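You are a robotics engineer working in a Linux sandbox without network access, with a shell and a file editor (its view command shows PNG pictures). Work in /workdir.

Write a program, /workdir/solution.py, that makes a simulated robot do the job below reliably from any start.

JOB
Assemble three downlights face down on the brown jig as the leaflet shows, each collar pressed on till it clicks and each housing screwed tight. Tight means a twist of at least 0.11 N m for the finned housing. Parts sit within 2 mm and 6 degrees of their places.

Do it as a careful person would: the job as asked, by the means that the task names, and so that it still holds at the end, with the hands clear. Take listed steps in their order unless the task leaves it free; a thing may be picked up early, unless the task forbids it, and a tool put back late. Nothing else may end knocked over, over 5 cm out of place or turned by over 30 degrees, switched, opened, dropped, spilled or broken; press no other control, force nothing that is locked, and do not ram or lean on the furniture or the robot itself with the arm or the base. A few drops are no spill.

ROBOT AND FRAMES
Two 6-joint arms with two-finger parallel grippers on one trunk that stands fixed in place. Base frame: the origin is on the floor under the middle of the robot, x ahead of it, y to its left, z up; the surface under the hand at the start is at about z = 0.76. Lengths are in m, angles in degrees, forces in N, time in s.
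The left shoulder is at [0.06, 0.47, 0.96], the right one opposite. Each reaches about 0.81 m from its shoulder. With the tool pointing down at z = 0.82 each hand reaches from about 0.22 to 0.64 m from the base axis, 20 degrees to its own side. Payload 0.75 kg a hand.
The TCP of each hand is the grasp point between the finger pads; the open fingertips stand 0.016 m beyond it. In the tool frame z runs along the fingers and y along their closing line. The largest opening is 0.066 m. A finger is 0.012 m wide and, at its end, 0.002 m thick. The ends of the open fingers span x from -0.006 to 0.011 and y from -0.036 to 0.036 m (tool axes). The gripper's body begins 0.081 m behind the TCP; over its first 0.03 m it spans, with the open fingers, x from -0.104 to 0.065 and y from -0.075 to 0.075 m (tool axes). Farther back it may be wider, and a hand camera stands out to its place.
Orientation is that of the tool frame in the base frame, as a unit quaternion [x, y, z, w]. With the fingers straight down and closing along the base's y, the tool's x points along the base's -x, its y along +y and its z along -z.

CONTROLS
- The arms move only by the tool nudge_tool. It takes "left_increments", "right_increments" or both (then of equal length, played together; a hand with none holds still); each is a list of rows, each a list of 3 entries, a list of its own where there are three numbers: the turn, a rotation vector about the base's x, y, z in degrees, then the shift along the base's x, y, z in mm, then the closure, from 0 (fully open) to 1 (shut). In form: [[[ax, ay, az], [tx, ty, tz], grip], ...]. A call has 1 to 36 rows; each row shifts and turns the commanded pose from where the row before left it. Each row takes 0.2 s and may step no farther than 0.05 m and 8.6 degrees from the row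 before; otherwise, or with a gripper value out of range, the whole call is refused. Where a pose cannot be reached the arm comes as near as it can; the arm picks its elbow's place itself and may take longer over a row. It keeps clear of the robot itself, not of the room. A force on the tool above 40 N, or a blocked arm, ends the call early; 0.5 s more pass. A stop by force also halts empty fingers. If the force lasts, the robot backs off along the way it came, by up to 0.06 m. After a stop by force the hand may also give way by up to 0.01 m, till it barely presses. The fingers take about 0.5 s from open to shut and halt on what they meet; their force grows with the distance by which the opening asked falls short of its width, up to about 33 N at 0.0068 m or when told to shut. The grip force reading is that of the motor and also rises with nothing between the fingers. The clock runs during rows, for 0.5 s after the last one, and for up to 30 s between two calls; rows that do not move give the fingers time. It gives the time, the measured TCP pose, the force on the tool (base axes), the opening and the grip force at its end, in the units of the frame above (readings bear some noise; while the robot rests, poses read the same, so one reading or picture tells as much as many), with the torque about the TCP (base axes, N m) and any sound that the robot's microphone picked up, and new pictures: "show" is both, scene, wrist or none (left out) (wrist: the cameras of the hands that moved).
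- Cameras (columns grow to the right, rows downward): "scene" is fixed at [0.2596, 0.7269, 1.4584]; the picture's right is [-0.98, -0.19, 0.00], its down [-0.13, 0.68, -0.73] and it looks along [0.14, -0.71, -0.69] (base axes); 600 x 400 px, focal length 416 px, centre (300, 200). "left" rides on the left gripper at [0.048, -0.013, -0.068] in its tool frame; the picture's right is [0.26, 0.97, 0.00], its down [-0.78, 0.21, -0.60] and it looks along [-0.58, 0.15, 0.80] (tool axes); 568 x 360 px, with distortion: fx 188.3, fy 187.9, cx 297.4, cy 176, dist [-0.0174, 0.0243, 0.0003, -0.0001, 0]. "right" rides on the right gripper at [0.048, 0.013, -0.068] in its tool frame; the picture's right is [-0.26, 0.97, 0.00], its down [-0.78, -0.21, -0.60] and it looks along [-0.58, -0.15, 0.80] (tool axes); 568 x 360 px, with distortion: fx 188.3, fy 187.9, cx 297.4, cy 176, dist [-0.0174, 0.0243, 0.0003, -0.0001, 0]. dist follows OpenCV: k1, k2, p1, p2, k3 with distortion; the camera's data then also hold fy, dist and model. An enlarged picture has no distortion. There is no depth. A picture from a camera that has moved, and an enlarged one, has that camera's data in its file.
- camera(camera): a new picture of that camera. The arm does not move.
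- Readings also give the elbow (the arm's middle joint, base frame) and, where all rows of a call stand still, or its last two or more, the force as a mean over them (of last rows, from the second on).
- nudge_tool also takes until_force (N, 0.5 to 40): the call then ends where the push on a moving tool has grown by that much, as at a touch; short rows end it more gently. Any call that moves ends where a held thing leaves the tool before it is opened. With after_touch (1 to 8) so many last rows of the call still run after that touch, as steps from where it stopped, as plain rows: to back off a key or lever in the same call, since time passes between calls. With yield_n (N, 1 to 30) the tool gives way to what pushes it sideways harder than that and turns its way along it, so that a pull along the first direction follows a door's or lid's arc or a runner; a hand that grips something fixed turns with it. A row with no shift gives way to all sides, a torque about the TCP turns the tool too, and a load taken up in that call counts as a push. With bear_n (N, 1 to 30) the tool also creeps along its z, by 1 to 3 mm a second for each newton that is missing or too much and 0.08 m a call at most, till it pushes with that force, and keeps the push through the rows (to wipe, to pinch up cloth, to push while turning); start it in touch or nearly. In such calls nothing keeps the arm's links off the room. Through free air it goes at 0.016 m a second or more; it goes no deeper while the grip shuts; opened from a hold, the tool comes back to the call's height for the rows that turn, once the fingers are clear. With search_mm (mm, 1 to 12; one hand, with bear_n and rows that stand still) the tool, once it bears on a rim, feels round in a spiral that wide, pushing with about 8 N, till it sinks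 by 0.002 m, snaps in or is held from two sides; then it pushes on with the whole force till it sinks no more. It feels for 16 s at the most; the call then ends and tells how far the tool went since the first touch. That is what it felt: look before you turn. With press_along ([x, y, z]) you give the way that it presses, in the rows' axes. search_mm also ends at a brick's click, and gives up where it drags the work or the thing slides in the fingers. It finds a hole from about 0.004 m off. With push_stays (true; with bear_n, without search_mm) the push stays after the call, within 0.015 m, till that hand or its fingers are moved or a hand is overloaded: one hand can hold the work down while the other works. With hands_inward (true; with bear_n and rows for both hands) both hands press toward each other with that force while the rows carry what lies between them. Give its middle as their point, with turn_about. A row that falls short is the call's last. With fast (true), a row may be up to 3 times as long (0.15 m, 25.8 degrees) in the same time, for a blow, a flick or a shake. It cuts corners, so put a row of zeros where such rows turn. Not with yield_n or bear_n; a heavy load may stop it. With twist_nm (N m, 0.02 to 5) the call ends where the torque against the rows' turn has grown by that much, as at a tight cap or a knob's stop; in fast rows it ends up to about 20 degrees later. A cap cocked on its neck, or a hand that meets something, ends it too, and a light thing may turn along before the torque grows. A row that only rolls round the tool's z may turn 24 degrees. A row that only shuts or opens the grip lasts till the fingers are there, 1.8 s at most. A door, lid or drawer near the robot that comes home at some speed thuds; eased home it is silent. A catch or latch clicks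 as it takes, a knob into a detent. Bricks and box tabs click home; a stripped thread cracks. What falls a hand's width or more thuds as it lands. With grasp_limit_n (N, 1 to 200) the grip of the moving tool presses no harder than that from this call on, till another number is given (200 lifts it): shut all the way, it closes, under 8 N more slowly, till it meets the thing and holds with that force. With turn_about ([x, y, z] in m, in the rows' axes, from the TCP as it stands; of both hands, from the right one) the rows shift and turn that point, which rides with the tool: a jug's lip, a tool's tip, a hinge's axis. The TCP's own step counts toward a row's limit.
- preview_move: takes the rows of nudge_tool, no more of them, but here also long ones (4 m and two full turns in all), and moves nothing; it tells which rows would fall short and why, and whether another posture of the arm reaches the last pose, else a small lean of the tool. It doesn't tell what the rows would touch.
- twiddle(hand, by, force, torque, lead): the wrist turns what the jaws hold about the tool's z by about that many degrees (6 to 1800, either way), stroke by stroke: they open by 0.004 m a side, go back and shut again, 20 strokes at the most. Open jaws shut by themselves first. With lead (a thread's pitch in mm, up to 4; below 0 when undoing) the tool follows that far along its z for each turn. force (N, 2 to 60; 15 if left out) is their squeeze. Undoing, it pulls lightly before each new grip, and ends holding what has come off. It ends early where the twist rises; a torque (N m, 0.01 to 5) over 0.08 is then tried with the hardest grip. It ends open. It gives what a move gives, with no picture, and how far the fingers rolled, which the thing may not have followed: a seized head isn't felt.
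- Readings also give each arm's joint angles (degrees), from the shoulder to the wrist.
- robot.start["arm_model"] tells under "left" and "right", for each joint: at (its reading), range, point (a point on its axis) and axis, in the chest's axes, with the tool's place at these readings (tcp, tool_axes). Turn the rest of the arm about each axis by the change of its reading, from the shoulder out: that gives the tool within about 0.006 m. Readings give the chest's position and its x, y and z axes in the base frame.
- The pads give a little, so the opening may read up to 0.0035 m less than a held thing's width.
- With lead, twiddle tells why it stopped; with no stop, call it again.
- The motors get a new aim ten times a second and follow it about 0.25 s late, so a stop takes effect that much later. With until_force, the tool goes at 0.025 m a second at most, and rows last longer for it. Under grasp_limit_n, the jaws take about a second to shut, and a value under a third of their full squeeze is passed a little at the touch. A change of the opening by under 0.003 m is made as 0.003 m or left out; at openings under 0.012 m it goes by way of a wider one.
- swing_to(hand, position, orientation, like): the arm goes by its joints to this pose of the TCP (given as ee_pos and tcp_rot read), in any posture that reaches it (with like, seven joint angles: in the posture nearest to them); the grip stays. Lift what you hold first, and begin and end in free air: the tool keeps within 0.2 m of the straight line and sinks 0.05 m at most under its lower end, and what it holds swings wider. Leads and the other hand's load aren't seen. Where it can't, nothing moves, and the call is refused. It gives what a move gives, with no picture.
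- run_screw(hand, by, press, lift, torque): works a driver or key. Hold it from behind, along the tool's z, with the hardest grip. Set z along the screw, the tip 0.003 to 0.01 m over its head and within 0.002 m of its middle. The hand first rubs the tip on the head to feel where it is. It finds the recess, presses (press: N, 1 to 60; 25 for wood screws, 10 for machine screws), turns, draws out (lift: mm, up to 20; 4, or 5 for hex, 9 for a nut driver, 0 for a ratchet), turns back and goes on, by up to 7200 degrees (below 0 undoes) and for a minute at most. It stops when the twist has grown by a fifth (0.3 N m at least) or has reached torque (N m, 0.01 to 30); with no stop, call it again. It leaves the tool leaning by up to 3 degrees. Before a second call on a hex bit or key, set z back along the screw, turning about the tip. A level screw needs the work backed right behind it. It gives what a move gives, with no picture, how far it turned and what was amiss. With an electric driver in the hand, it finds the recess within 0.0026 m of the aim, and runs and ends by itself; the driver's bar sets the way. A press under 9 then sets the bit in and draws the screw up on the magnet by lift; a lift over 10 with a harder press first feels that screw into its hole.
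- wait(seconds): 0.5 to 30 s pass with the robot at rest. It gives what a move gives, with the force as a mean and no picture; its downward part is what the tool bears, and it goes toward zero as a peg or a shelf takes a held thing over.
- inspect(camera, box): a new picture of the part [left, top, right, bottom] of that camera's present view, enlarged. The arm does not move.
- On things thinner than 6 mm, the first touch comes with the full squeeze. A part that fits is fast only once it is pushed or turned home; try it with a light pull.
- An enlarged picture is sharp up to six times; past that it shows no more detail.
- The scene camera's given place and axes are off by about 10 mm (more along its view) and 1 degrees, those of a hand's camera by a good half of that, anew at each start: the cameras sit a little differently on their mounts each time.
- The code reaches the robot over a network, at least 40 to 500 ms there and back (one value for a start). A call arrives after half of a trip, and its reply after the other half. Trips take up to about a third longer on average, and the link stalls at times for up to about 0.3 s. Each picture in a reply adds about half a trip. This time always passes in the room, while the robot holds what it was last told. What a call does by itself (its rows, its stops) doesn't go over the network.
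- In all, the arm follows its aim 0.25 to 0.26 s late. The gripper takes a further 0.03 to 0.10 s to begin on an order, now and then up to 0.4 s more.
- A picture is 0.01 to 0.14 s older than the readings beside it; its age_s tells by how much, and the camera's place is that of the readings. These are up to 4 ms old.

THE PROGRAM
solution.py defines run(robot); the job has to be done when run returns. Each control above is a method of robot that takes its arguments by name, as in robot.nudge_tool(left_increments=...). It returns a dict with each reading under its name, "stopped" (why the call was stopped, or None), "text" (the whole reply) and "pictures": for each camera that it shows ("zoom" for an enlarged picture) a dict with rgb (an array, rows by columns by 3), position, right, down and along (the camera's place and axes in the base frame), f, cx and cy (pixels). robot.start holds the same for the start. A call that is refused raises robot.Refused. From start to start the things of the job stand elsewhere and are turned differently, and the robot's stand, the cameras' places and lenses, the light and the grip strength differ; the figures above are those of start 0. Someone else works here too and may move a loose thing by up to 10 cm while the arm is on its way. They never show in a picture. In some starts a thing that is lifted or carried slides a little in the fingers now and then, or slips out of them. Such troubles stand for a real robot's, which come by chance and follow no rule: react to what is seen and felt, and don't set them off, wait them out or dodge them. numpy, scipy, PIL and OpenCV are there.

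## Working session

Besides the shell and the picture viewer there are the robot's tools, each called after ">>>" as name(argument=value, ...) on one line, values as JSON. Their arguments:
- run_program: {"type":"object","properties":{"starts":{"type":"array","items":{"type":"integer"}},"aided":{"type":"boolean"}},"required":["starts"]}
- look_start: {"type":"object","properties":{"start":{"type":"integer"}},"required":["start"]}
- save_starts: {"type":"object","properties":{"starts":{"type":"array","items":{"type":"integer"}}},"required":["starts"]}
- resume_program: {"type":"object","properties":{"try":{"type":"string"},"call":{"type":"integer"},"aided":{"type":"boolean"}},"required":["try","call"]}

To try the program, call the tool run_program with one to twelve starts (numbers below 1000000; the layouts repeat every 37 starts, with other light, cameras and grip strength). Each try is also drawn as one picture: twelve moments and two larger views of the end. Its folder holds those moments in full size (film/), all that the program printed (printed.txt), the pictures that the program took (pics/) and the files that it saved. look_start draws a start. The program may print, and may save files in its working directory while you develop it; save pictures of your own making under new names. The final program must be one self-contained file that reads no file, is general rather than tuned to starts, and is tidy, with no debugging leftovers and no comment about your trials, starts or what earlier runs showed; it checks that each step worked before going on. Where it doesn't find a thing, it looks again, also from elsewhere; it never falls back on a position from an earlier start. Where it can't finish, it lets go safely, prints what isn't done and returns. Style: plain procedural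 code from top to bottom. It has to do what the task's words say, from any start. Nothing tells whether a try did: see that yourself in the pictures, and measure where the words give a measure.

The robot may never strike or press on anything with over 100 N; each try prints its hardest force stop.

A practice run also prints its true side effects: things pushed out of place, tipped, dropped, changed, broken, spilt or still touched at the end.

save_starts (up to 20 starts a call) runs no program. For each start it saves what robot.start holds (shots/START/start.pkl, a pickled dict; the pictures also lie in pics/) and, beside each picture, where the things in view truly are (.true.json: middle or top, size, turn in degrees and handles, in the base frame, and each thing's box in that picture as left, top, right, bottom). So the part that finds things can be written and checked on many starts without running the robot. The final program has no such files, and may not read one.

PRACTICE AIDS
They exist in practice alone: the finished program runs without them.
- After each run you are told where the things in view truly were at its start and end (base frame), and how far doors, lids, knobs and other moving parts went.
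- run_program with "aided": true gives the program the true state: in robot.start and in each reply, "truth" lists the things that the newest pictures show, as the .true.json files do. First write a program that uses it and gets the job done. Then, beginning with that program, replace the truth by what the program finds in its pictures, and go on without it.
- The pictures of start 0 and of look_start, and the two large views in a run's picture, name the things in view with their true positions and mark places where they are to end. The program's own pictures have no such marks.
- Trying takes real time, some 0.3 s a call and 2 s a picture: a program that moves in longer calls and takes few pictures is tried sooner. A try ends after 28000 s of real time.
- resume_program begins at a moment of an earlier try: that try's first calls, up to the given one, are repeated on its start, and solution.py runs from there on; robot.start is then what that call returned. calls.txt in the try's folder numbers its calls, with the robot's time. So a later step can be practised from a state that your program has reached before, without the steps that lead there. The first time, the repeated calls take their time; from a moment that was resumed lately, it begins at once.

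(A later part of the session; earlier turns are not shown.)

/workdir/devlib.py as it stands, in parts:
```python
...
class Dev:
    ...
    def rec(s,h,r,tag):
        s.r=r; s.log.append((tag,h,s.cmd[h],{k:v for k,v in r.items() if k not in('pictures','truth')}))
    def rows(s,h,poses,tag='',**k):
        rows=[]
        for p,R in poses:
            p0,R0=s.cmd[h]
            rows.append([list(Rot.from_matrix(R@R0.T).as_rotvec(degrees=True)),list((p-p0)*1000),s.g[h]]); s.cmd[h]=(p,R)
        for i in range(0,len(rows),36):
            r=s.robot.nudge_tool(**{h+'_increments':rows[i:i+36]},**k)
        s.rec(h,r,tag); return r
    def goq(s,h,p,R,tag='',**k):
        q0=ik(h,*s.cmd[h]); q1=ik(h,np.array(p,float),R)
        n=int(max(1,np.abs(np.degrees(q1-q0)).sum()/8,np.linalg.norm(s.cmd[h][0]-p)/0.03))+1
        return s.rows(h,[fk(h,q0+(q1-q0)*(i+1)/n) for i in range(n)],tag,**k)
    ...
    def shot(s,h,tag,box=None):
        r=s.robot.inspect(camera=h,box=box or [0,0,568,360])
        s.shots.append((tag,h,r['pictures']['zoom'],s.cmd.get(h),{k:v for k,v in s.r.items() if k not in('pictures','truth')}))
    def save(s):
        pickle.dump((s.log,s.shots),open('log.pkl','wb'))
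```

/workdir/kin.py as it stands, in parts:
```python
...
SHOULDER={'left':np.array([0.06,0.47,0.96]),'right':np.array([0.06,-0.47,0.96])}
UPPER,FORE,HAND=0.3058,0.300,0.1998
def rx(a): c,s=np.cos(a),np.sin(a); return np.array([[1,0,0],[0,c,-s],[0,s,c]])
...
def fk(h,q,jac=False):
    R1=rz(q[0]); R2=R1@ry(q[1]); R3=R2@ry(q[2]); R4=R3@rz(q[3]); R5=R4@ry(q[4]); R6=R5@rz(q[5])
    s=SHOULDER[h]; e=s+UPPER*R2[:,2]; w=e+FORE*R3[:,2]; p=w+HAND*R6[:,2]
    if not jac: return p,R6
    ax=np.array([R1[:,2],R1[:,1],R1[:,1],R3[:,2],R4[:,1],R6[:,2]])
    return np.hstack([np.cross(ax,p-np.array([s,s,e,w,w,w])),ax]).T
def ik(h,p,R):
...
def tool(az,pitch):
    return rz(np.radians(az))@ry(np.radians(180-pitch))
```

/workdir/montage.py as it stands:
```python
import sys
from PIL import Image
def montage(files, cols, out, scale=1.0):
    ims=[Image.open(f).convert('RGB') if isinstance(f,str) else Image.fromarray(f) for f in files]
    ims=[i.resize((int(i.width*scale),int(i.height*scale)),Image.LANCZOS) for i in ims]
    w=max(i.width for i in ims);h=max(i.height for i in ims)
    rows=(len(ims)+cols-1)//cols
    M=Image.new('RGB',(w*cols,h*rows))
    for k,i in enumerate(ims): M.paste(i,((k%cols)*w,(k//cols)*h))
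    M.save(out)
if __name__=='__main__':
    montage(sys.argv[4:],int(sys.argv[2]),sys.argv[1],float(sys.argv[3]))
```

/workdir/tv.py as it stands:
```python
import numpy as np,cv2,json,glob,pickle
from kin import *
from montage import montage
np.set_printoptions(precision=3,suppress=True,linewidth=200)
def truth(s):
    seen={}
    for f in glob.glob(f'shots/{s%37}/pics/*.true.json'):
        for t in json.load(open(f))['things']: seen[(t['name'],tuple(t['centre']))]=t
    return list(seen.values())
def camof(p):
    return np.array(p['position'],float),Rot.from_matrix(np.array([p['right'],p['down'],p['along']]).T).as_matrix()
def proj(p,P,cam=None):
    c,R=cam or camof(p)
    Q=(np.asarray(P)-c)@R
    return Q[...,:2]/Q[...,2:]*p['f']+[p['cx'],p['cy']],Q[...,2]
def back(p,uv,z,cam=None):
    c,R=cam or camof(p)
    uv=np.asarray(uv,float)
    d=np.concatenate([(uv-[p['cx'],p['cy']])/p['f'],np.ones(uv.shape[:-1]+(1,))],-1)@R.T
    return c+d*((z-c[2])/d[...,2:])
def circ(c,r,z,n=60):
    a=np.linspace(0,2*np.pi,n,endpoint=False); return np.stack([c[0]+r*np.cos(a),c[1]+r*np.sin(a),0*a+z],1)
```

View /workdir/v/a.png

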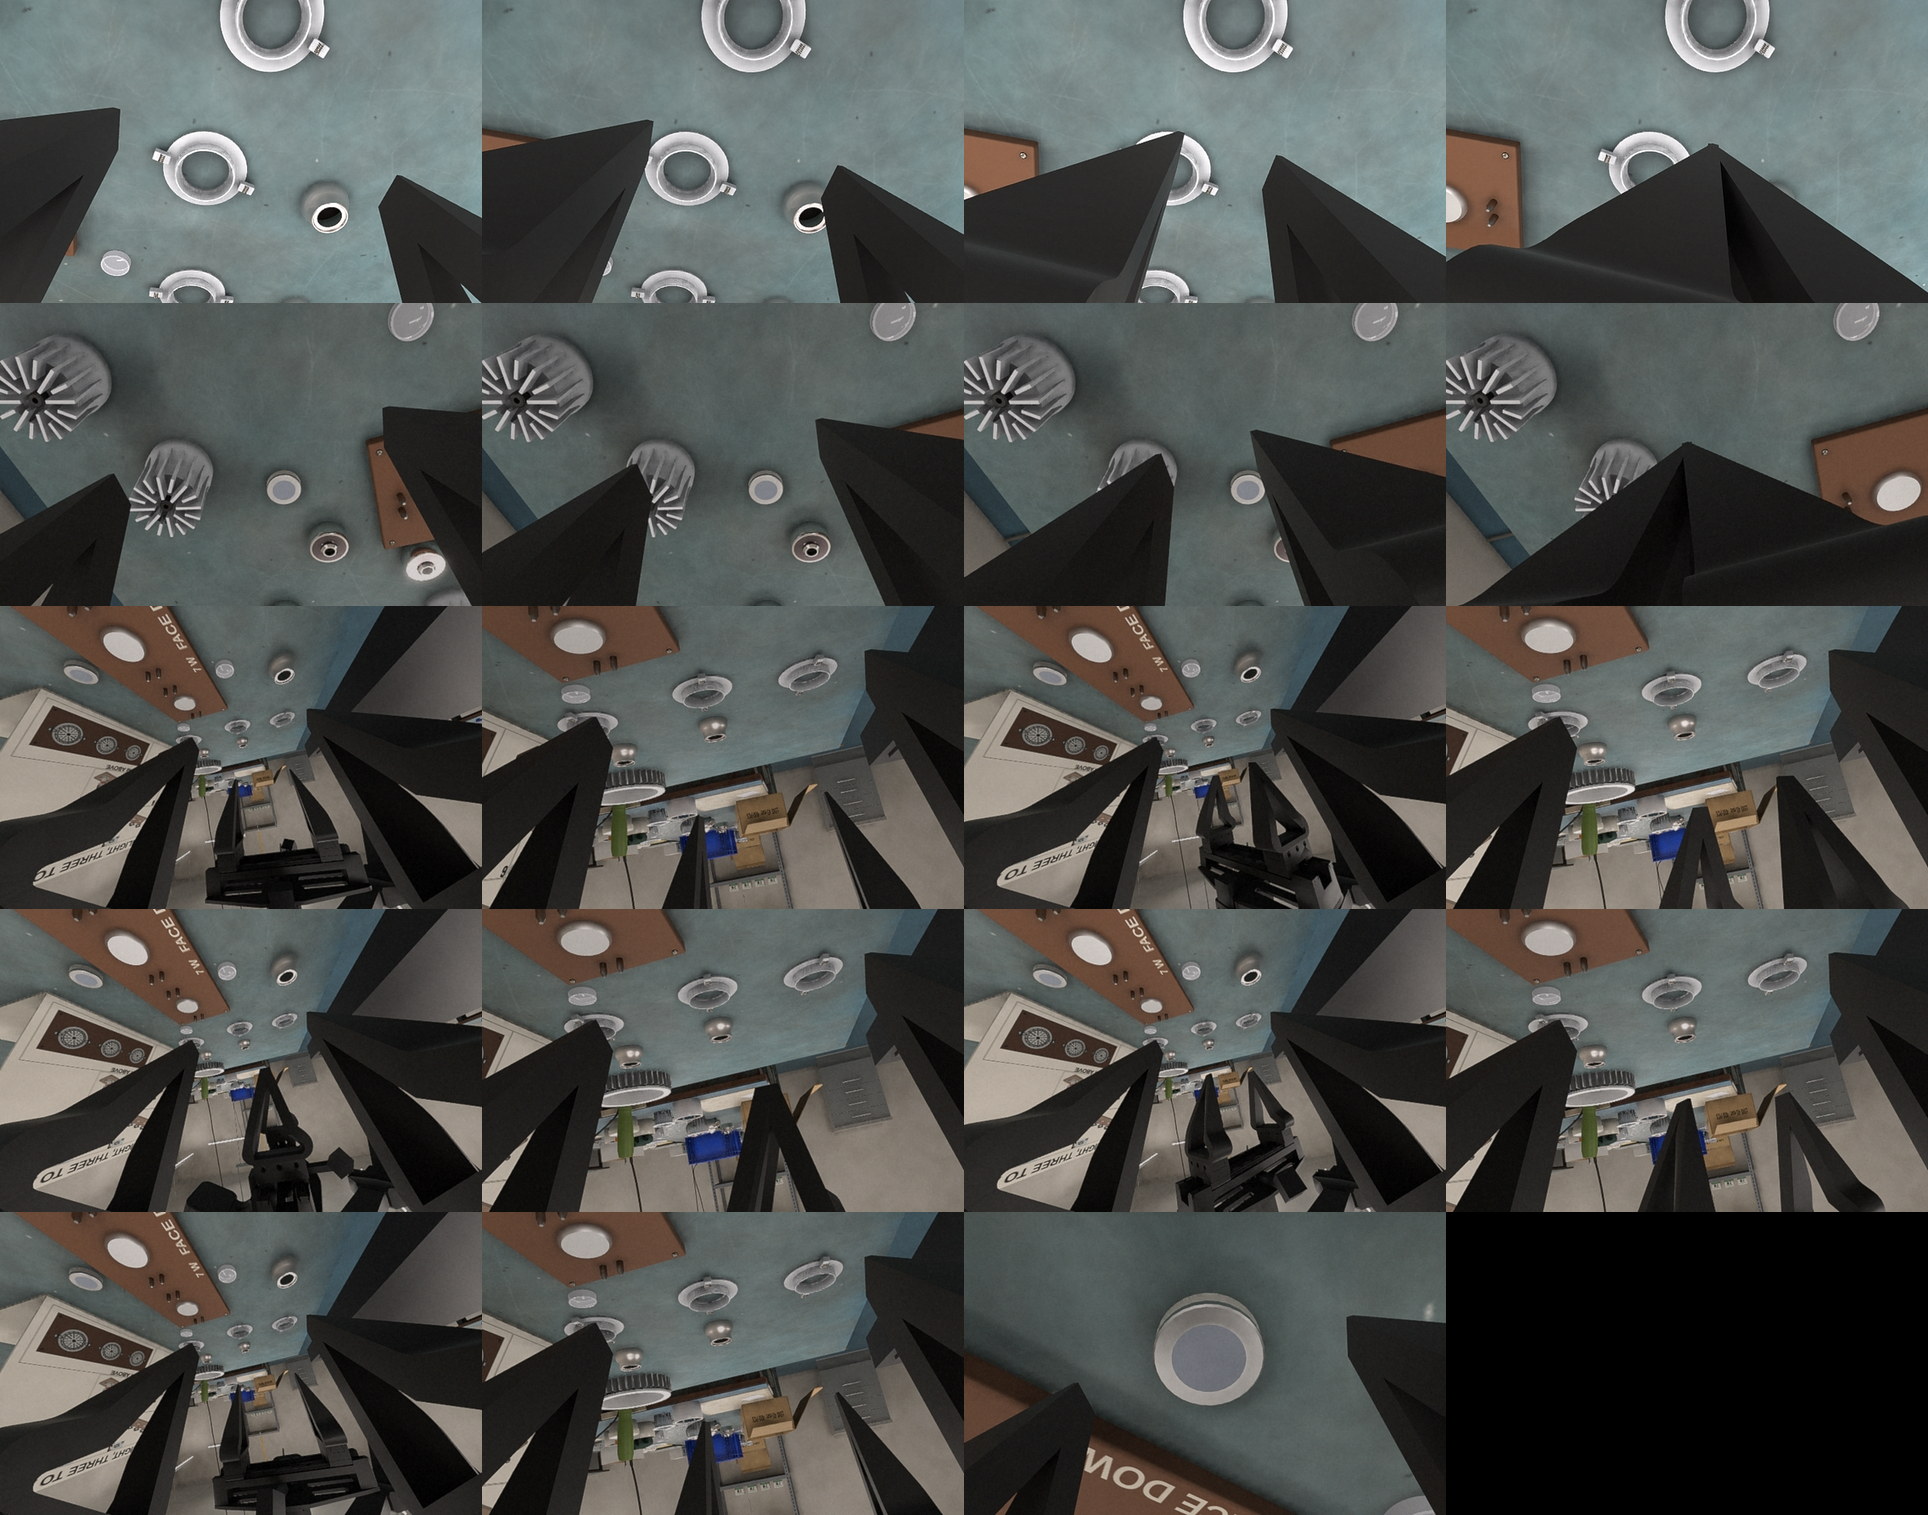

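```bash
cd /workdir; cat kin.py devlib.py > solution.py; cat >> solution.py <<'E'
def run(robot):
    D=Dev(robot); h='right'; rng=np.random.default_rng(1)
    D.goq('left',[0.3,0.4,1.0],tool(0,0))
    P,R=[0.48,-0.05,0.88],tool(45,12)
    D.goq(h,P,R); q0=ik(h,np.array(P),R)
    def play(qs,tag): D.rows(h,[fk(h,q) for q in qs],tag)
    for name,step,n in (('s1_1',1,1),('s1_5',1,5),('s.3_1',.3,1),('s.1_1',.1,1)):
        for sg in (1,-1):
            q=q0-sg*np.radians(4*step+2); play([q],'pre'); q=q+sg*np.radians(2.5); play([q],'pre')
            for k in range(8):
                play([q+sg*np.radians(step)*(i+1)/n for i in range(n)],name+'%+d'%sg); q=q+sg*np.radians(step)
    W=np.radians([.25,1.0,.45,.45,.45,.4])
    for name,amps in (('dg8',np.linspace(2.5,0.5,8)),('dg16',np.linspace(2.0,0.5,16)),('dg30',np.linspace(2.0,0.5,30))):
        for k in range(12):
            q=q0+np.radians(rng.uniform(-1,1,6))
            play([q+W*a*(-1)**i for i,a in enumerate(amps)]+[q],name)
    for k in range(12):
        q=q0+np.radians(rng.uniform(-1,1,6))
        play([q-W*2-0.01,q-W*2-0.01,q],'back')
    D.save()
E
cat > t3.py <<'E'
from kin import *
import pickle,sys,glob
np.set_printoptions(precision=2,suppress=True,linewidth=200)
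log,_=pickle.load(open(sorted(glob.glob('runs/*'))[-1]+'/log.pkl','rb'))
G={}
dd=[]
for i,(tag,h,(p,R),r) in enumerate(log):
    if h!='right':continue
    qc=ik(h,p,R); q=ik(h,np.array(r[h+'_ee_pos']),Rot.from_quat(r[h+'_tcp_rot']).as_matrix())
    a=np.array(r[h+'_joint angles']); qa=np.array([a[0],a[1]+11.25,a[3]-11.25,a[4],a[5],a[6]])
    dd.append(qa-np.degrees(q))
    G.setdefault(tag,[]).append(np.r_[np.degrees(qc-q),(p-r[h+'_ee_pos'])*1000])
print(np.mean(dd,0),np.std(dd,0))
for k,v in G.items():
    v=np.array(v); print(k.ljust(9),v.mean(0),v.std(0))
    if k.startswith('s.1'): print(v)
E
```

```text
(no output)
```

>>> run_program(starts=[15], aided=true)

```text
start 15: the program crashed; ended at 8 s after 3 calls; force stops 0; side effects: none; picture: runs/008_start15/film.png
truly, at the start (base frame, m): trim ring middle [0.289, 0.279, 0.766], turned 74.0 degrees; small bowl middle [0.296, 0.081, 0.773], turned 134.0 degrees; led module middle [0.552, -0.006, 0.765], turned 39.0 degrees; trim ring middle [0.412, 0.255, 0.766], turned -102.0 degrees; small bowl middle [0.425, 0.366, 0.773], turned -161.0 degrees; spot lens middle [0.382, 0.054, 0.765], turned -64.0 degrees; led module middle [0.367, -0.06, 0.765], turned 172.0 degrees; trim ring middle [0.563, 0.266, 0.766], turned -89.0 degrees; small bowl middle [0.573, 0.383, 0.773], turned -26.0 degrees; spot lens middle [0.327, -0.159, 0.765], turned -34.0 degrees; led module middle [0.43, -0.274, 0.765], turned -158.0 degrees; small collar middle [0.549, -0.166, 0.771], turned -20.0 degrees; finned housing middle [0.289, -0.4, 0.791], turned 50.0 degrees; small collar middle [0.595, -0.317, 0.771], turned 66.0 degrees; finned housing middle [0.388, -0.356, 0.791], turned -172.0 degrees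; small collar middle [0.499, -0.25, 0.771], turned -84.0 degrees
truly, at the end (base frame, m): trim ring middle [0.289, 0.279, 0.766], turned 74.0 degrees; small bowl middle [0.296, 0.081, 0.773], turned 134.0 degrees; led module middle [0.552, -0.006, 0.765], turned 39.0 degrees; trim ring middle [0.412, 0.255, 0.766], turned -102.0 degrees; small bowl middle [0.425, 0.366, 0.773], turned -161.0 degrees; spot lens middle [0.382, 0.054, 0.765], turned -64.0 degrees; led module middle [0.367, -0.06, 0.765], turned 172.0 degrees; trim ring middle [0.563, 0.266, 0.766], turned -89.0 degrees; small bowl middle [0.573, 0.383, 0.773], turned -26.0 degrees; spot lens middle [0.327, -0.159, 0.765], turned -34.0 degrees; led module middle [0.43, -0.274, 0.765], turned -158.0 degrees; small collar middle [0.549, -0.166, 0.771], turned -20.0 degrees; small collar middle [0.595, -0.317, 0.771], turned 66.0 degrees; finned housing middle [0.388, -0.356, 0.791], turned -172.0 degrees; small collar middle [0.499, -0.25, 0.771], turned -84.0 degrees; finned housing middle [0.636, -0.139, 0.791], turned -79.0 degrees
Traceback (most recent call last):
  File "solution.py", line 62, in run
    q=q0-sg*np.radians(4*step+2); play([q],'pre'); q=q+sg*np.radians(2.5); play([q],'pre')
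                                  ~~~~^^^^^^^^^^^
  File "solution.py", line 59, in play
    def play(qs,tag): D.rows(h,[fk(h,q) for q in qs],tag)
                      ~~~~~~^^^^^^^^^^^^^^^^^^^^^^^^^^^^^
  File "solution.py", line 39, in rows
    r=s.robot.nudge_tool(**{h+'_increments':rows[i:i+36]},**k)
Refused: row 1 steps farther than a row can; nothing moved
```

```bash
cd /workdir; python3 t3.py
```

```text
Traceback (most recent call last):
  File "/workdir/t3.py", line 4, in <module>
    log,_=pickle.load(open(sorted(glob.glob('runs/*'))[-1]+'/log.pkl','rb'))
                      ~~~~^^^^^^^^^^^^^^^^^^^^^^^^^^^^^^^^^^^^^^^^^^^^^^^^^
FileNotFoundError: [Errno 2] No such file or directory: 'runs/008_start15/log.pkl'
```

```bash
cd /workdir; python3 - <<'E'
s=open('solution.py').read()
s=s.replace("q=q0-sg*np.radians(4*step+2); play([q],'pre'); q=q+sg*np.radians(2.5); play([q],'pre')","q=q0-sg*np.radians(4*step+2)*SG; D.goq(h,*fk(h,q),'pre'); q=q+sg*np.radians(2.5)*SG; D.goq(h,*fk(h,q),'pre')")
s=s.replace("np.radians(step)","np.radians(step)*SG").replace("    def play","    SG=np.array([1,1,-1,1,-1,1])\n    def play")
s=s.replace("play([q+W*a","D.goq(h,*fk(h,q),'pre'); play([q+W*SG*a").replace("play([q-W*2-0.01,q-W*2-0.01,q]","D.goq(h,*fk(h,q),'pre'); play([q-(W*2+0.01)*SG,q-(W*2+0.01)*SG,q]")
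open('solution.py','w').write(s)
E
```

```text
(no output)
```

>>> run_program(starts=[15], aided=true)

```text
start 15: the program ran to its end; ended at 305 s after 178 calls; force stops 0; side effects: none; picture: runs/009_start15/film.png
truly, at the start (base frame, m): trim ring middle [0.289, 0.279, 0.766], turned 74.0 degrees; small bowl middle [0.296, 0.081, 0.773], turned 134.0 degrees; led module middle [0.552, -0.006, 0.765], turned 39.0 degrees; trim ring middle [0.412, 0.255, 0.766], turned -102.0 degrees; small bowl middle [0.425, 0.366, 0.773], turned -161.0 degrees; spot lens middle [0.382, 0.054, 0.765], turned -64.0 degrees; led module middle [0.367, -0.06, 0.765], turned 172.0 degrees; trim ring middle [0.563, 0.266, 0.766], turned -89.0 degrees; small bowl middle [0.573, 0.383, 0.773], turned -26.0 degrees; spot lens middle [0.327, -0.159, 0.765], turned -34.0 degrees; led module middle [0.43, -0.274, 0.765], turned -158.0 degrees; small collar middle [0.549, -0.166, 0.771], turned -20.0 degrees; finned housing middle [0.289, -0.4, 0.791], turned 50.0 degrees; small collar middle [0.595, -0.317, 0.771], turned 66.0 degrees; finned housing middle [0.388, -0.356, 0.791], turned -172.0 degrees; small collar middle [0.499, -0.25, 0.771], turned -84.0 degrees
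truly, at the end (base frame, m): trim ring middle [0.289, 0.279, 0.766], turned 74.0 degrees; small bowl middle [0.296, 0.081, 0.773], turned 134.0 degrees; led module middle [0.552, -0.006, 0.765], turned 39.0 degrees; trim ring middle [0.412, 0.255, 0.766], turned -102.0 degrees; small bowl middle [0.425, 0.366, 0.773], turned -161.0 degrees; spot lens middle [0.382, 0.054, 0.765], turned -64.0 degrees; led module middle [0.367, -0.06, 0.765], turned 172.0 degrees; trim ring middle [0.563, 0.266, 0.766], turned -89.0 degrees; small bowl middle [0.573, 0.383, 0.773], turned -26.0 degrees; spot lens middle [0.327, -0.159, 0.765], turned -34.0 degrees; led module middle [0.43, -0.274, 0.765], turned -158.0 degrees; small collar middle [0.549, -0.166, 0.771], turned -20.0 degrees; small collar middle [0.595, -0.317, 0.771], turned 66.0 degrees; finned housing middle [0.388, -0.356, 0.791], turned -172.0 degrees; small collar middle [0.499, -0.25, 0.771], turned -84.0 degrees; finned housing middle [0.636, -0.139, 0.791], turned -79.0 degrees
```

```bash
cd /workdir; python3 t3.py
```

```text
[-0.    0.04 -0.04 -0.    0.05 -0.04] [0.03 0.06 0.11 0.06 0.1  0.06]
          [ 0.28  0.46 -1.23 -1.18 -0.25  0.75  4.6   3.2   2.6 ] [0. 0. 0. 0. 0. 0. 0. 0. 0.]
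pre       [ 0.23 -0.19 -0.97 -0.95 -0.04  0.55  3.75  2.74  7.67] [0.19 1.   0.87 0.25 0.49 0.25 2.04 1.79 7.86]
s1_1+1    [ 0.36  0.57 -1.18 -0.97 -0.23  0.74  3.08  4.02  1.21] [0.08 0.19 0.39 0.1  0.26 0.15 0.73 0.77 1.02]
s1_1-1    [ 0.26 -1.4  -0.22 -1.31  0.16  0.56  2.81  0.59 15.56] [0.07 0.21 0.44 0.1  0.32 0.18 0.43 1.28 1.  ]
s1_5+1    [ 0.45  0.48 -0.97 -0.87 -0.34  0.74  1.86  4.63  0.95] [0.08 0.15 0.29 0.14 0.28 0.12 0.28 0.47 0.4 ]
s1_5-1    [ 0.19 -1.37 -0.34 -1.29  0.1   0.57  3.85  0.61 16.  ] [0.08 0.14 0.19 0.12 0.22 0.14 0.59 0.47 0.94]
s.3_1+1   [ 0.49  0.3  -0.55 -0.89 -0.48  0.7   0.9   4.04  0.41] [0.05 0.19 0.27 0.07 0.23 0.15 0.46 0.53 0.75]
s.3_1-1   [ 0.12 -1.35 -0.45 -1.22  0.05  0.39  4.65  0.69 16.38] [0.06 0.08 0.22 0.11 0.17 0.12 0.73 0.79 0.88]
s.1_1+1   [ 0.48  0.5  -0.85 -0.92 -0.37  0.74  1.49  4.41  0.01] [0.06 0.13 0.22 0.18 0.16 0.07 0.55 0.56 0.22]
[[ 0.39  0.65 -1.06 -0.88 -0.34  0.72  2.56  4.21 -0.35]
 [ 0.47  0.43 -0.71 -0.77 -0.57  0.79  1.43  4.72  0.08]
 [ 0.49  0.54 -0.97 -0.71 -0.36  0.73  1.31  5.22  0.3 ]
 [ 0.45  0.63 -1.07 -0.71 -0.15  0.61  1.27  4.62 -0.17]
 [ 0.58  0.67 -1.13 -1.16 -0.27  0.85  1.73  5.02 -0.14]
 [ 0.57  0.42 -0.71 -1.04 -0.28  0.73  0.49  4.22 -0.01]
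 [ 0.44  0.39 -0.71 -0.91 -0.34  0.74  1.35  3.72  0.32]
 [ 0.49  0.29 -0.45 -1.21 -0.68  0.74  1.8   3.52  0.05]]
s.1_1-1   [ 0.22 -1.49 -0.14 -1.27 -0.18  0.48  3.81  1.09 16.21] [0.09 0.1  0.16 0.09 0.19 0.08 0.8  0.45 0.34]
[[ 0.4  -1.49 -0.15 -1.35  0.04  0.57  2.12  1.78 16.15]
 [ 0.27 -1.52 -0.12 -1.32 -0.15  0.55  3.43  1.27 16.43]
 [ 0.23 -1.72  0.21 -1.36 -0.33  0.45  3.43  0.56 16.71]
 [ 0.16 -1.47 -0.18 -1.3  -0.29  0.48  4.63  0.94 16.29]
 [ 0.09 -1.44 -0.32 -1.09  0.05  0.33  4.23  0.53 16.57]
 [ 0.18 -1.33 -0.32 -1.22  0.05  0.42  3.82  0.71 15.55]
 [ 0.15 -1.41 -0.23 -1.18 -0.42  0.45  4.9   1.49 16.03]
 [ 0.26 -1.52 -0.04 -1.31 -0.41  0.58  3.88  1.47 16.01]]
dg8       [ 0.34 -0.66 -0.35 -0.94 -0.34  0.57  2.26  2.93  9.11] [0.07 0.18 0.21 0.12 0.2  0.14 1.   0.42 2.38]
dg16      [ 0.25 -0.52 -0.69 -0.88 -0.15  0.62  3.17  2.89  9.53] [0.06 0.23 0.28 0.08 0.19 0.11 0.74 0.85 1.82]
dg30      [ 0.11 -0.02 -1.45 -0.8   0.19  0.36  5.07  3.04  8.52] [0.09 0.25 0.38 0.07 0.22 0.16 1.33 0.75 1.44]
back      [ 0.08  1.31 -2.56 -0.55  0.32  0.45  6.45  5.13  1.37] [0.16 0.21 0.36 0.15 0.21 0.22 1.17 0.94 0.74]
```

```bash
cd /workdir; sed -i 's/UPPER,FORE,HAND=0.3058,0.300,0.1998/UPPER,FORE,HAND=0.30585,0.300,0.1998/' kin.py; cat > cal15.py <<'E'
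CAL={'right':np.array([3.1,3.5,-0.5,-20.7,32.5,49.5,-1.9,0.9,1.8,0.3,0.7,27.4,5.1,1.6,-0.1])/1000,
     'left':np.array([-1.5,-2.4,1.1,-5.9,37.8,12.9,-2.3,-2.1,6.3,-17.3,0.2,15.7,9.,2.3,1.5])/1000}
for _h in CAL: CAL[_h][5]+=CAL[_h][11]; CAL[_h][11]=0
def qof(h,r):
    a=r[h+'_joint angles']; s=1 if h=='right' else -1
    q=np.radians([s*a[0],a[1]+11.227,a[3]-11.227,s*a[4],a[5],s*a[6]])
    p,R=fk(h,q); J=fk(h,q,True)
    e=np.r_[np.array(r[h+'_ee_pos'])-p,Rot.from_matrix(Rot.from_quat(r[h+'_tcp_rot']).as_matrix()@R.T).as_rotvec()]
    W=np.array([1e4]*3+[1.2e3]*3); A=J*W[:,None]
    return q+np.linalg.solve(A.T@A+np.eye(6)*1.6e3**2,A.T@(e*W))
def toq(h,p,R): return ik(h,np.array(p)-CAL[h][12:],R)-CAL[h][:6]
def toread(h,p,R): return fk(h,toq(h,p,R))
def totrue(h,q):
    p,R=fk(h,q+CAL[h][:6]); return p+CAL[h][12:],R
BAND=np.radians([.15,0.95,.3,.18,.25,.15])
MID={'left':np.zeros(6),'right':np.zeros(6)}
def moveq(D,h,qt,speed=1,**k):
    q=qof(h,D.r); qc=ik(h,*D.cmd[h]); d=qt-q
    new=np.where(np.abs(d)<0.0007,qc,qt+MID[h]+BAND*np.sign(d))
    n=int(max(3,np.abs(np.degrees(new-qc)).sum()/8*speed))+1
    D.rows(h,[fk(h,qc+(new-qc)*(i+1)/n) for i in range(n)],**k)
    q1=qof(h,D.r); moved=(np.abs(q1-q)>0.002)&(np.sign(q1-q)==np.sign(d))
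    obs=new-q1-BAND*np.sign(d)
    stuck=~moved&(np.sign(d)*(obs-MID[h])>0)
    MID[h]=np.where(moved,MID[h]+np.where(np.abs(d)>0.05,0.9,0.6)*(obs-MID[h]),np.where(stuck,obs,MID[h]))
def fine(D,h,p,R,n=4,tol=0.6,verbose=False):
    qt=toq(h,p,R)
    for k in range(n):
        moveq(D,h,qt)
        q=qof(h,D.r); e=(totrue(h,q)[0]-p)*1000
        if verbose: print('  fine',k,e.round(1),np.degrees(qt-q).round(2),np.degrees(MID[h]).round(2))
        if np.abs(e).max()<tol: break
    print('fine',k,e.round(1))
E
cat kin.py devlib.py cal15.py > solution.py; cat >> solution.py <<'E'
def run(robot):
    np.set_printoptions(suppress=True,linewidth=200)
    D=Dev(robot)
    def grip(h,g):
        D.g[h]=g; D.rows(h,[D.cmd[h]]); D.rec(h,robot.wait(seconds=0.5),'w'); print('width',D.r[h+'_width'],D.r[h+'_gripper_force'])
    def zoom(h,tag,P,rad):
        q=qof(h,D.r); p,R=totrue(h,q); s=1 if h=='right' else -1
        M=np.array([[-0.25624*s,0.96661,0],[-0.77551,-0.20571*s,-0.59689],[-0.577,-0.15279*s,0.80233]])
        Q=M@(R.T@(np.array(P)-p)-[0.0475,0.0126*s,-0.068]); u,v=Q[:2]/Q[2]*188+[297,176]; k=rad/Q[2]*188
        u=np.clip(u,k*1.58,568-k*1.58); v=np.clip(v,k,360-k)
        D.shot(h,tag,[int(u-k*1.58),int(v-k),int(u+k*1.58),int(v+k)])
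    park={'left':([0.3,0.3,0.98],tool(0,0)),'right':([0.3,-0.3,0.98],tool(0,0))}
    for h in park: moveq(D,h,toq(h,*park[h]))
    for name,h,xy,z,az,w,rad in (('led','right',[0.367,-0.06],0.778,50,0.045,0.024),('lens','left',[0.382,0.054],0.778,-60,0.04,0.024),('collar','right',[0.499,-0.25],0.782,25,0.055,0.03),
                       ('bowl','left',[0.296,0.081],0.795,-60,0.05,0.032),('ring','left',[0.412,0.255],0.780,-12,0.064,0.05),('housing','right',[0.388,-0.356],0.812,20,0.066,0.05)):
        o='left' if h=='right' else 'right'; s=1 if h=='right' else -1
        print(name)
        R=tool(az,0); C=xy+[{'bowl':0.773,'housing':0.79,'collar':0.771}.get(name,0.765)]
        D.g[h]=1-w/0.066
        moveq(D,h,toq(h,xy+[0.9],R))
        fine(D,h,xy+[z+0.045],R,2); zoom(h,name+'_pre',C,rad*1.2)
        fine(D,h,xy+[z+0.015],R,3); fine(D,h,xy+[z],R,3,verbose=True); zoom(h,name+'_at',C,rad*1.3)
        grip(h,1); zoom(h,name+'_shut',C,rad*1.3)
        off=np.array([0,0,z-C[2]])
        moveq(D,h,toq(h,xy+[0.88],R)); p,RR=totrue(h,qof(h,D.r)); zoom(h,name+'_up',p+RR@off,rad*1.3)
        H=np.array([0.36,-0.04*s,0.97])
        moveq(D,h,toq(h,H+off,tool(90*s,0)))
        for pitch in (0,35,70):
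            Rh=tool(90*s,pitch)
            fine(D,h,H-Rh@off,Rh,2,1)
            if pitch==0:
                Rv=tool(-90*s,68); cam=H+np.array([0,0.15*s,0])
                fine(D,o,cam-Rv@[0.0475,-0.0126*s,-0.068],Rv,2,1)
            p,RR=totrue(h,qof(h,D.r)); zoom(o,name+'_side%d'%pitch,p+RR@off,rad)
        moveq(D,o,toq(o,*park[o]))
        moveq(D,h,toq(h,xy+[0.9],R)); fine(D,h,xy+[z+0.015],R,2); fine(D,h,xy+[z+0.0005],R,2)
        grip(h,1-w/0.066); moveq(D,h,toq(h,xy+[z+0.03],R));moveq(D,h,toq(h,xy+[0.9],R)); moveq(D,h,toq(h,*park[h]))
        D.save()
E
```

```text
(no output)
```

>>> run_program(starts=[15], aided=true)

```text
start 15: the program ran to its end; ended at 481 s after 241 calls; force stops 1, the hardest at 53 N; side effects: none; picture: runs/010_start15/film.png
truly, at the start (base frame, m): trim ring middle [0.289, 0.279, 0.766], turned 74.0 degrees; small bowl middle [0.296, 0.081, 0.773], turned 134.0 degrees; led module middle [0.552, -0.006, 0.765], turned 39.0 degrees; trim ring middle [0.412, 0.255, 0.766], turned -102.0 degrees; small bowl middle [0.425, 0.366, 0.773], turned -161.0 degrees; spot lens middle [0.382, 0.054, 0.765], turned -64.0 degrees; led module middle [0.367, -0.06, 0.765], turned 172.0 degrees; trim ring middle [0.563, 0.266, 0.766], turned -89.0 degrees; small bowl middle [0.573, 0.383, 0.773], turned -26.0 degrees; spot lens middle [0.327, -0.159, 0.765], turned -34.0 degrees; led module middle [0.43, -0.274, 0.765], turned -158.0 degrees; small collar middle [0.549, -0.166, 0.771], turned -20.0 degrees; finned housing middle [0.289, -0.4, 0.791], turned 50.0 degrees; small collar middle [0.595, -0.317, 0.771], turned 66.0 degrees; finned housing middle [0.388, -0.356, 0.791], turned -172.0 degrees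; small collar middle [0.499, -0.25, 0.771], turned -84.0 degrees
truly, at the end (base frame, m): trim ring middle [0.289, 0.279, 0.766], turned 74.0 degrees; small bowl middle [0.295, 0.082, 0.773], turned 133.0 degrees; spot lens middle [0.531, 0.186, 0.765], turned 115.0 degrees; led module middle [0.552, -0.006, 0.765], turned 39.0 degrees; trim ring middle [0.417, 0.086, 0.779], turned -27.0 degrees; small bowl middle [0.425, 0.366, 0.773], turned -161.0 degrees; spot lens middle [0.379, 0.055, 0.765], turned -64.0 degrees; led module middle [0.366, -0.061, 0.765], turned 168.0 degrees; trim ring middle [0.563, 0.266, 0.766], turned -89.0 degrees; small bowl middle [0.573, 0.383, 0.773], turned -26.0 degrees; spot lens middle [0.327, -0.159, 0.765], turned -34.0 degrees; led module middle [0.43, -0.274, 0.765], turned -158.0 degrees; small collar middle [0.549, -0.166, 0.771], turned -20.0 degrees; finned housing middle [0.289, -0.4, 0.791], turned 50.0 degrees; small collar middle [0.595, -0.317, 0.771], turned 66.0 degrees; finned housing middle [0.389, -0.354, 0.791], turned -173.0 degrees
0.04  0.08  0.11  0.06  0.22 -0.02] [-0.26  0.06 -1.53  0.89  0.47 -0.54]
  fine 1 [-1.5  1.1 -1.2] [ 0.04 -0.09 -0.08  0.05 -0.29 -0.75] [-0.22  0.   -1.58  0.94  0.3  -0.98]
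  fine 2 [ 0.8 -0.1  0.3] [ 0.02 -0.03  0.14 -0.26 -0.06  0.9 ] [-0.19 -0.03 -1.49  0.78  0.26 -0.44]
fine 2 [ 0.8 -0.1  0.3]
width 0.0253 32.9
fine 1 [-1.   0.4  0.9]
fine 1 [0.  0.4 2.8]
fine 1 [ 0.3 -0.5 -2.7]
fine 1 [-0.6  0.3  3.8]
fine 1 [-2.1  3.  -3.5]
fine 1 [-0.8  0.7  0.3]
width 0.0403 0.1
collar
fine 1 [-1.1  0.2 -0.3]
fine 0 [-0.1 -0.1  0.5]
  fine 0 [-2.4  0.3 -1.7] [-0.09 -0.1  -0.2  -0.2  -0.11  0.21] [ 0.38 -0.03 -1.05 -1.13  0.14  0.91]
  fine 1 [2.4 1.7 1.7] [-0.05  0.1   0.19 -0.02  0.39 -0.13] [ 0.34  0.03 -0.94 -1.14  0.37  0.83]
  fine 2 [-1.1 -1.2 -0.5] [ 0.07  0.04 -0.18 -0.01 -0.14  0.18] [ 0.38  0.06 -1.05 -1.14  0.29  0.94]
fine 2 [-1.1 -1.2 -0.5]
width 0.036 33.1
fine 1 [ 1.7 -0.9 -0.4]
fine 1 [ 1.5 -0.   2.1]
fine 1 [-0.4 -0.7 -4.1]
fine 1 [ 1.  -1.   5.2]
fine 1 [-1.2  0.4 -1.7]
fine 1 [0.6 0.5 1.2]
width 0.055 0.0
bowl
fine 1 [ 0.2 -0.2  0.7]
fine 2 [ 0.8 -1.5  0.1]
  fine 0 [-0.9  0.2 -0.8] [ 0.    0.   -0.21  0.25  0.23 -0.29] [-0.14  0.08 -1.39  0.86  0.7  -0.78]
  fine 1 [-0.1  2.7 -1.3] [-0.11 -0.03 -0.27 -0.18 -0.14  0.3 ] [-0.14  0.08 -1.67  0.76  0.62 -0.6 ]
  fine 2 [ 0.5 -0.1 -0.5] [-0.   -0.18  0.21 -0.14 -0.16 -0.01] [-0.14  0.08 -1.54  0.62  0.45 -0.6 ]
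fine 2 [ 0.5 -0.1 -0.5]
width 0.0305 32.3
fine 1 [ 0.2 -0.7  0.1]
fine 1 [0.4 1.  2.9]
fine 1 [ 0.1  0.2 -2.5]
fine 1 [-1.8  0.7  3.9]
fine 1 [-0.8  1.2 -2. ]
fine 1 [ 0.   1.4 -0. ]
width 0.0505 0.1
ring
fine 0 [ 0.5 -0.5 -0.1]
fine 0 [-0.4  0.5  0.1]
  fine 0 [-0.3  1.   6.8] [-0.16  0.97 -0.02  0.17 -1.07 -0.47] [-0.29  1.11 -1.54  0.65  0.03 -0.97]
  fine 1 [-0.1  0.9  6.6] [-0.16  0.95 -0.03  0.15 -0.96 -0.47] [-0.45  2.07 -1.54  0.8  -0.93 -1.44]
  fine 2 [-0.4  0.9  7.3] [-0.13  1.08 -0.08  0.17 -1.04 -0.46] [-0.58  3.15 -1.54  0.96 -1.97 -1.91]
fine 2 [-0.4  0.9  7.3]
width 0.0488 33.1
fine 1 [-0.4 -0.  -1.3]
fine 1 [0.5 1.2 3.2]
fine 1 [-1.5  2.3 -5.8]
fine 1 [ 3.1  0.7 -1.2]
fine 1 [-1.9  2.  -1.9]
fine 1 [0.6 1.1 3.3]
width 0.055 0.0
housing
fine 1 [ 2.1 -0.7  5.3]
fine 2 [-1.6 -0.4 -1.7]
  fine 0 [0.4 0.  0.1] [ 0.02 -0.17  0.32 -0.01 -0.42 -0.01] [ 0.46  0.03 -0.17 -1.82 -1.03  1.9 ]
fine 0 [0.4 0.  0.1]
width 0.0517 33.5
fine 1 [ 0.8 -0.2 -0.9]
fine 1 [ 1.8 -0.  -1.2]
fine 1 [-1.4 -1.1 -4.5]
fine 1 [-0.3 -0.3  3.7]
fine 1 [-0.7  0.1  3.3]
fine 1 [1.4 0.7 1.8]
width 0.0655 0.1
```

```bash
cd /workdir; d=$(ls -d runs/* | tail -1); python3 montage.py v/a.png 7 0.5 $(ls $d/pics/*zoom.png); head -60 $d/printed.txt
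```

```text
led
fine 1 [ 1.1 -0.   0.7]
fine 2 [-1.5 -0.8  0.7]
  fine 0 [-0.  -0.2 -0.3] [-0.02  0.01 -0.09  0.1   0.11  0.1 ] [ 0.35 -0.06 -0.97 -1.06 -0.03  1.02]
fine 0 [-0.  -0.2 -0.3]
width 0.029 33.1
fine 0 [ 0.7 -0.1  0.8]
fine 1 [-0.3 -1.5  2.7]
fine 1 [ 0.7  0.  -0.2]
fine 1 [ 0.5 -2.2  1.6]
fine 1 [ 0.  -0.9 -1.7]
fine 0 [-0.4  0.5  0.2]
width 0.0447 0.0
lens
fine 1 [-1.1 -0.  -1.2]
fine 2 [-1.   1.1 -1.9]
  fine 0 [ 0.5 -1.7  1.2] [ 0.04  0.08  0.11  0.06  0.22 -0.02] [-0.26  0.06 -1.53  0.89  0.47 -0.54]
  fine 1 [-1.5  1.1 -1.2] [ 0.04 -0.09 -0.08  0.05 -0.29 -0.75] [-0.22  0.   -1.58  0.94  0.3  -0.98]
  fine 2 [ 0.8 -0.1  0.3] [ 0.02 -0.03  0.14 -0.26 -0.06  0.9 ] [-0.19 -0.03 -1.49  0.78  0.26 -0.44]
fine 2 [ 0.8 -0.1  0.3]
width 0.0253 32.9
fine 1 [-1.   0.4  0.9]
fine 1 [0.  0.4 2.8]
fine 1 [ 0.3 -0.5 -2.7]
fine 1 [-0.6  0.3  3.8]
fine 1 [-2.1  3.  -3.5]
fine 1 [-0.8  0.7  0.3]
width 0.0403 0.1
collar
fine 1 [-1.1  0.2 -0.3]
fine 0 [-0.1 -0.1  0.5]
  fine 0 [-2.4  0.3 -1.7] [-0.09 -0.1  -0.2  -0.2  -0.11  0.21] [ 0.38 -0.03 -1.05 -1.13  0.14  0.91]
  fine 1 [2.4 1.7 1.7] [-0.05  0.1   0.19 -0.02  0.39 -0.13] [ 0.34  0.03 -0.94 -1.14  0.37  0.83]
  fine 2 [-1.1 -1.2 -0.5] [ 0.07  0.04 -0.18 -0.01 -0.14  0.18] [ 0.38  0.06 -1.05 -1.14  0.29  0.94]
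fine 2 [-1.1 -1.2 -0.5]
width 0.036 33.1
fine 1 [ 1.7 -0.9 -0.4]
fine 1 [ 1.5 -0.   2.1]
fine 1 [-0.4 -0.7 -4.1]
fine 1 [ 1.  -1.   5.2]
fine 1 [-1.2  0.4 -1.7]
fine 1 [0.6 0.5 1.2]
width 0.055 0.0
bowl
fine 1 [ 0.2 -0.2  0.7]
fine 2 [ 0.8 -1.5  0.1]
  fine 0 [-0.9  0.2 -0.8] [ 0.    0.   -0.21  0.25  0.23 -0.29] [-0.14  0.08 -1.39  0.86  0.7  -0.78]
  fine 1 [-0.1  2.7 -1.3] [-0.11 -0.03 -0.27 -0.18 -0.14  0.3 ] [-0.14  0.08 -1.67  0.76  0.62 -0.6 ]
  fine 2 [ 0.5 -0.1 -0.5] [-0.   -0.18  0.21 -0.14 -0.16 -0.01] [-0.14  0.08 -1.54  0.62  0.45 -0.6 ]
fine 2 [ 0.5 -0.1 -0.5]
width 0.0305 32.3
fine 1 [ 0.2 -0.7  0.1]
fine 1 [0.4 1.  2.9]
fine 1 [ 0.1  0.2 -2.5]
fine 1 [-1.8  0.7  3.9]
fine 1 [-0.8  1.2 -2. ]
fine 1 [ 0.   1.4 -0. ]
width 0.0505 0.1
ring
fine 0 [ 0.5 -0.5 -0.1]
```

View /workdir/v/a.png

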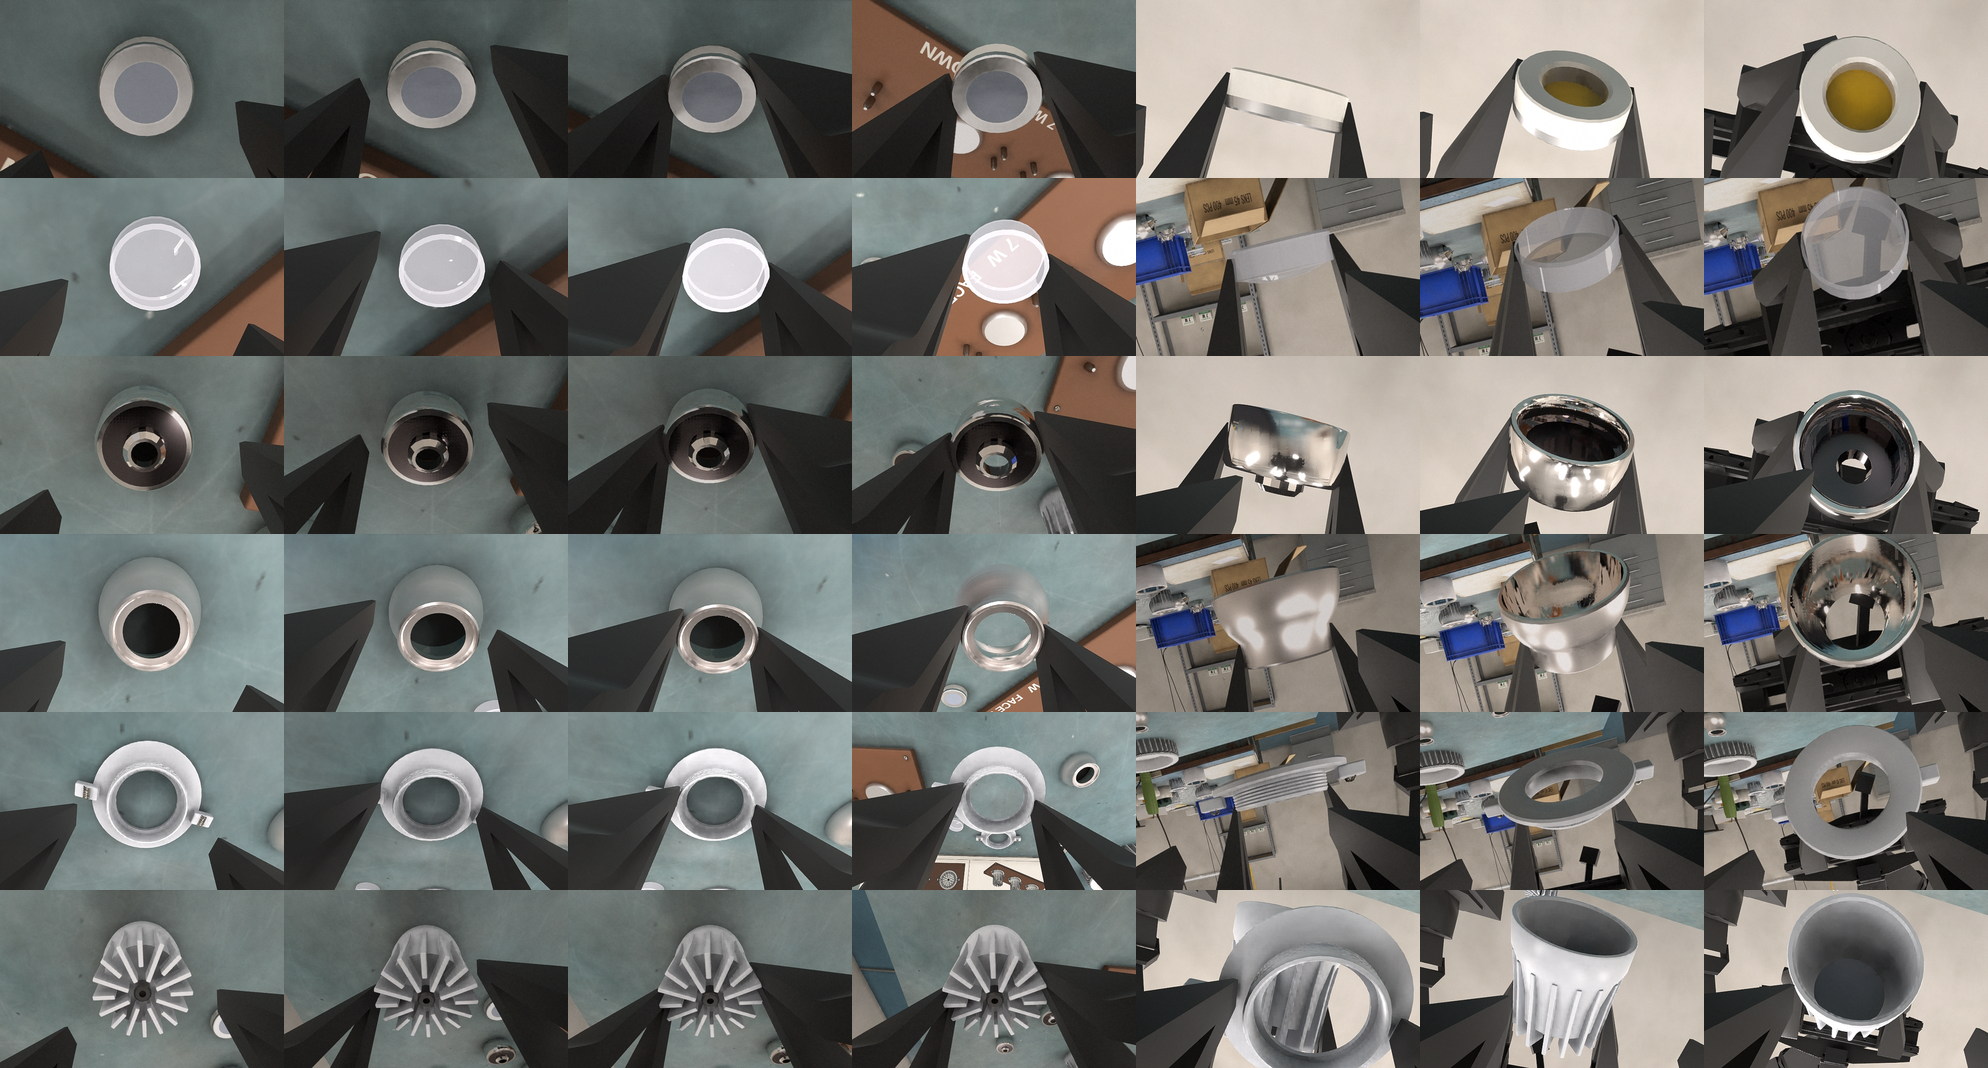

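```bash
cd /workdir; cat > t7.py <<'E'
from tv import *
log,shots=pickle.load(open('runs/010_start15/log.pkl','rb'))
S={s[0]:s for s in shots}
montage([S[k][2]['rgb'] for k in ('led_side0','led_side70','led_up','lens_side0','lens_side35','lens_shut','collar_side0','collar_side70','collar_up','bowl_side0','bowl_side70','bowl_shut')],3,'v/a.png',1.1)
montage([S[k][2]['rgb'] for k in ('ring_side0','ring_side70','ring_pre','housing_side35','housing_side70','housing_up')],3,'v/b.png',1.1)
E
python3 t7.py
```

```text
(no output)
```

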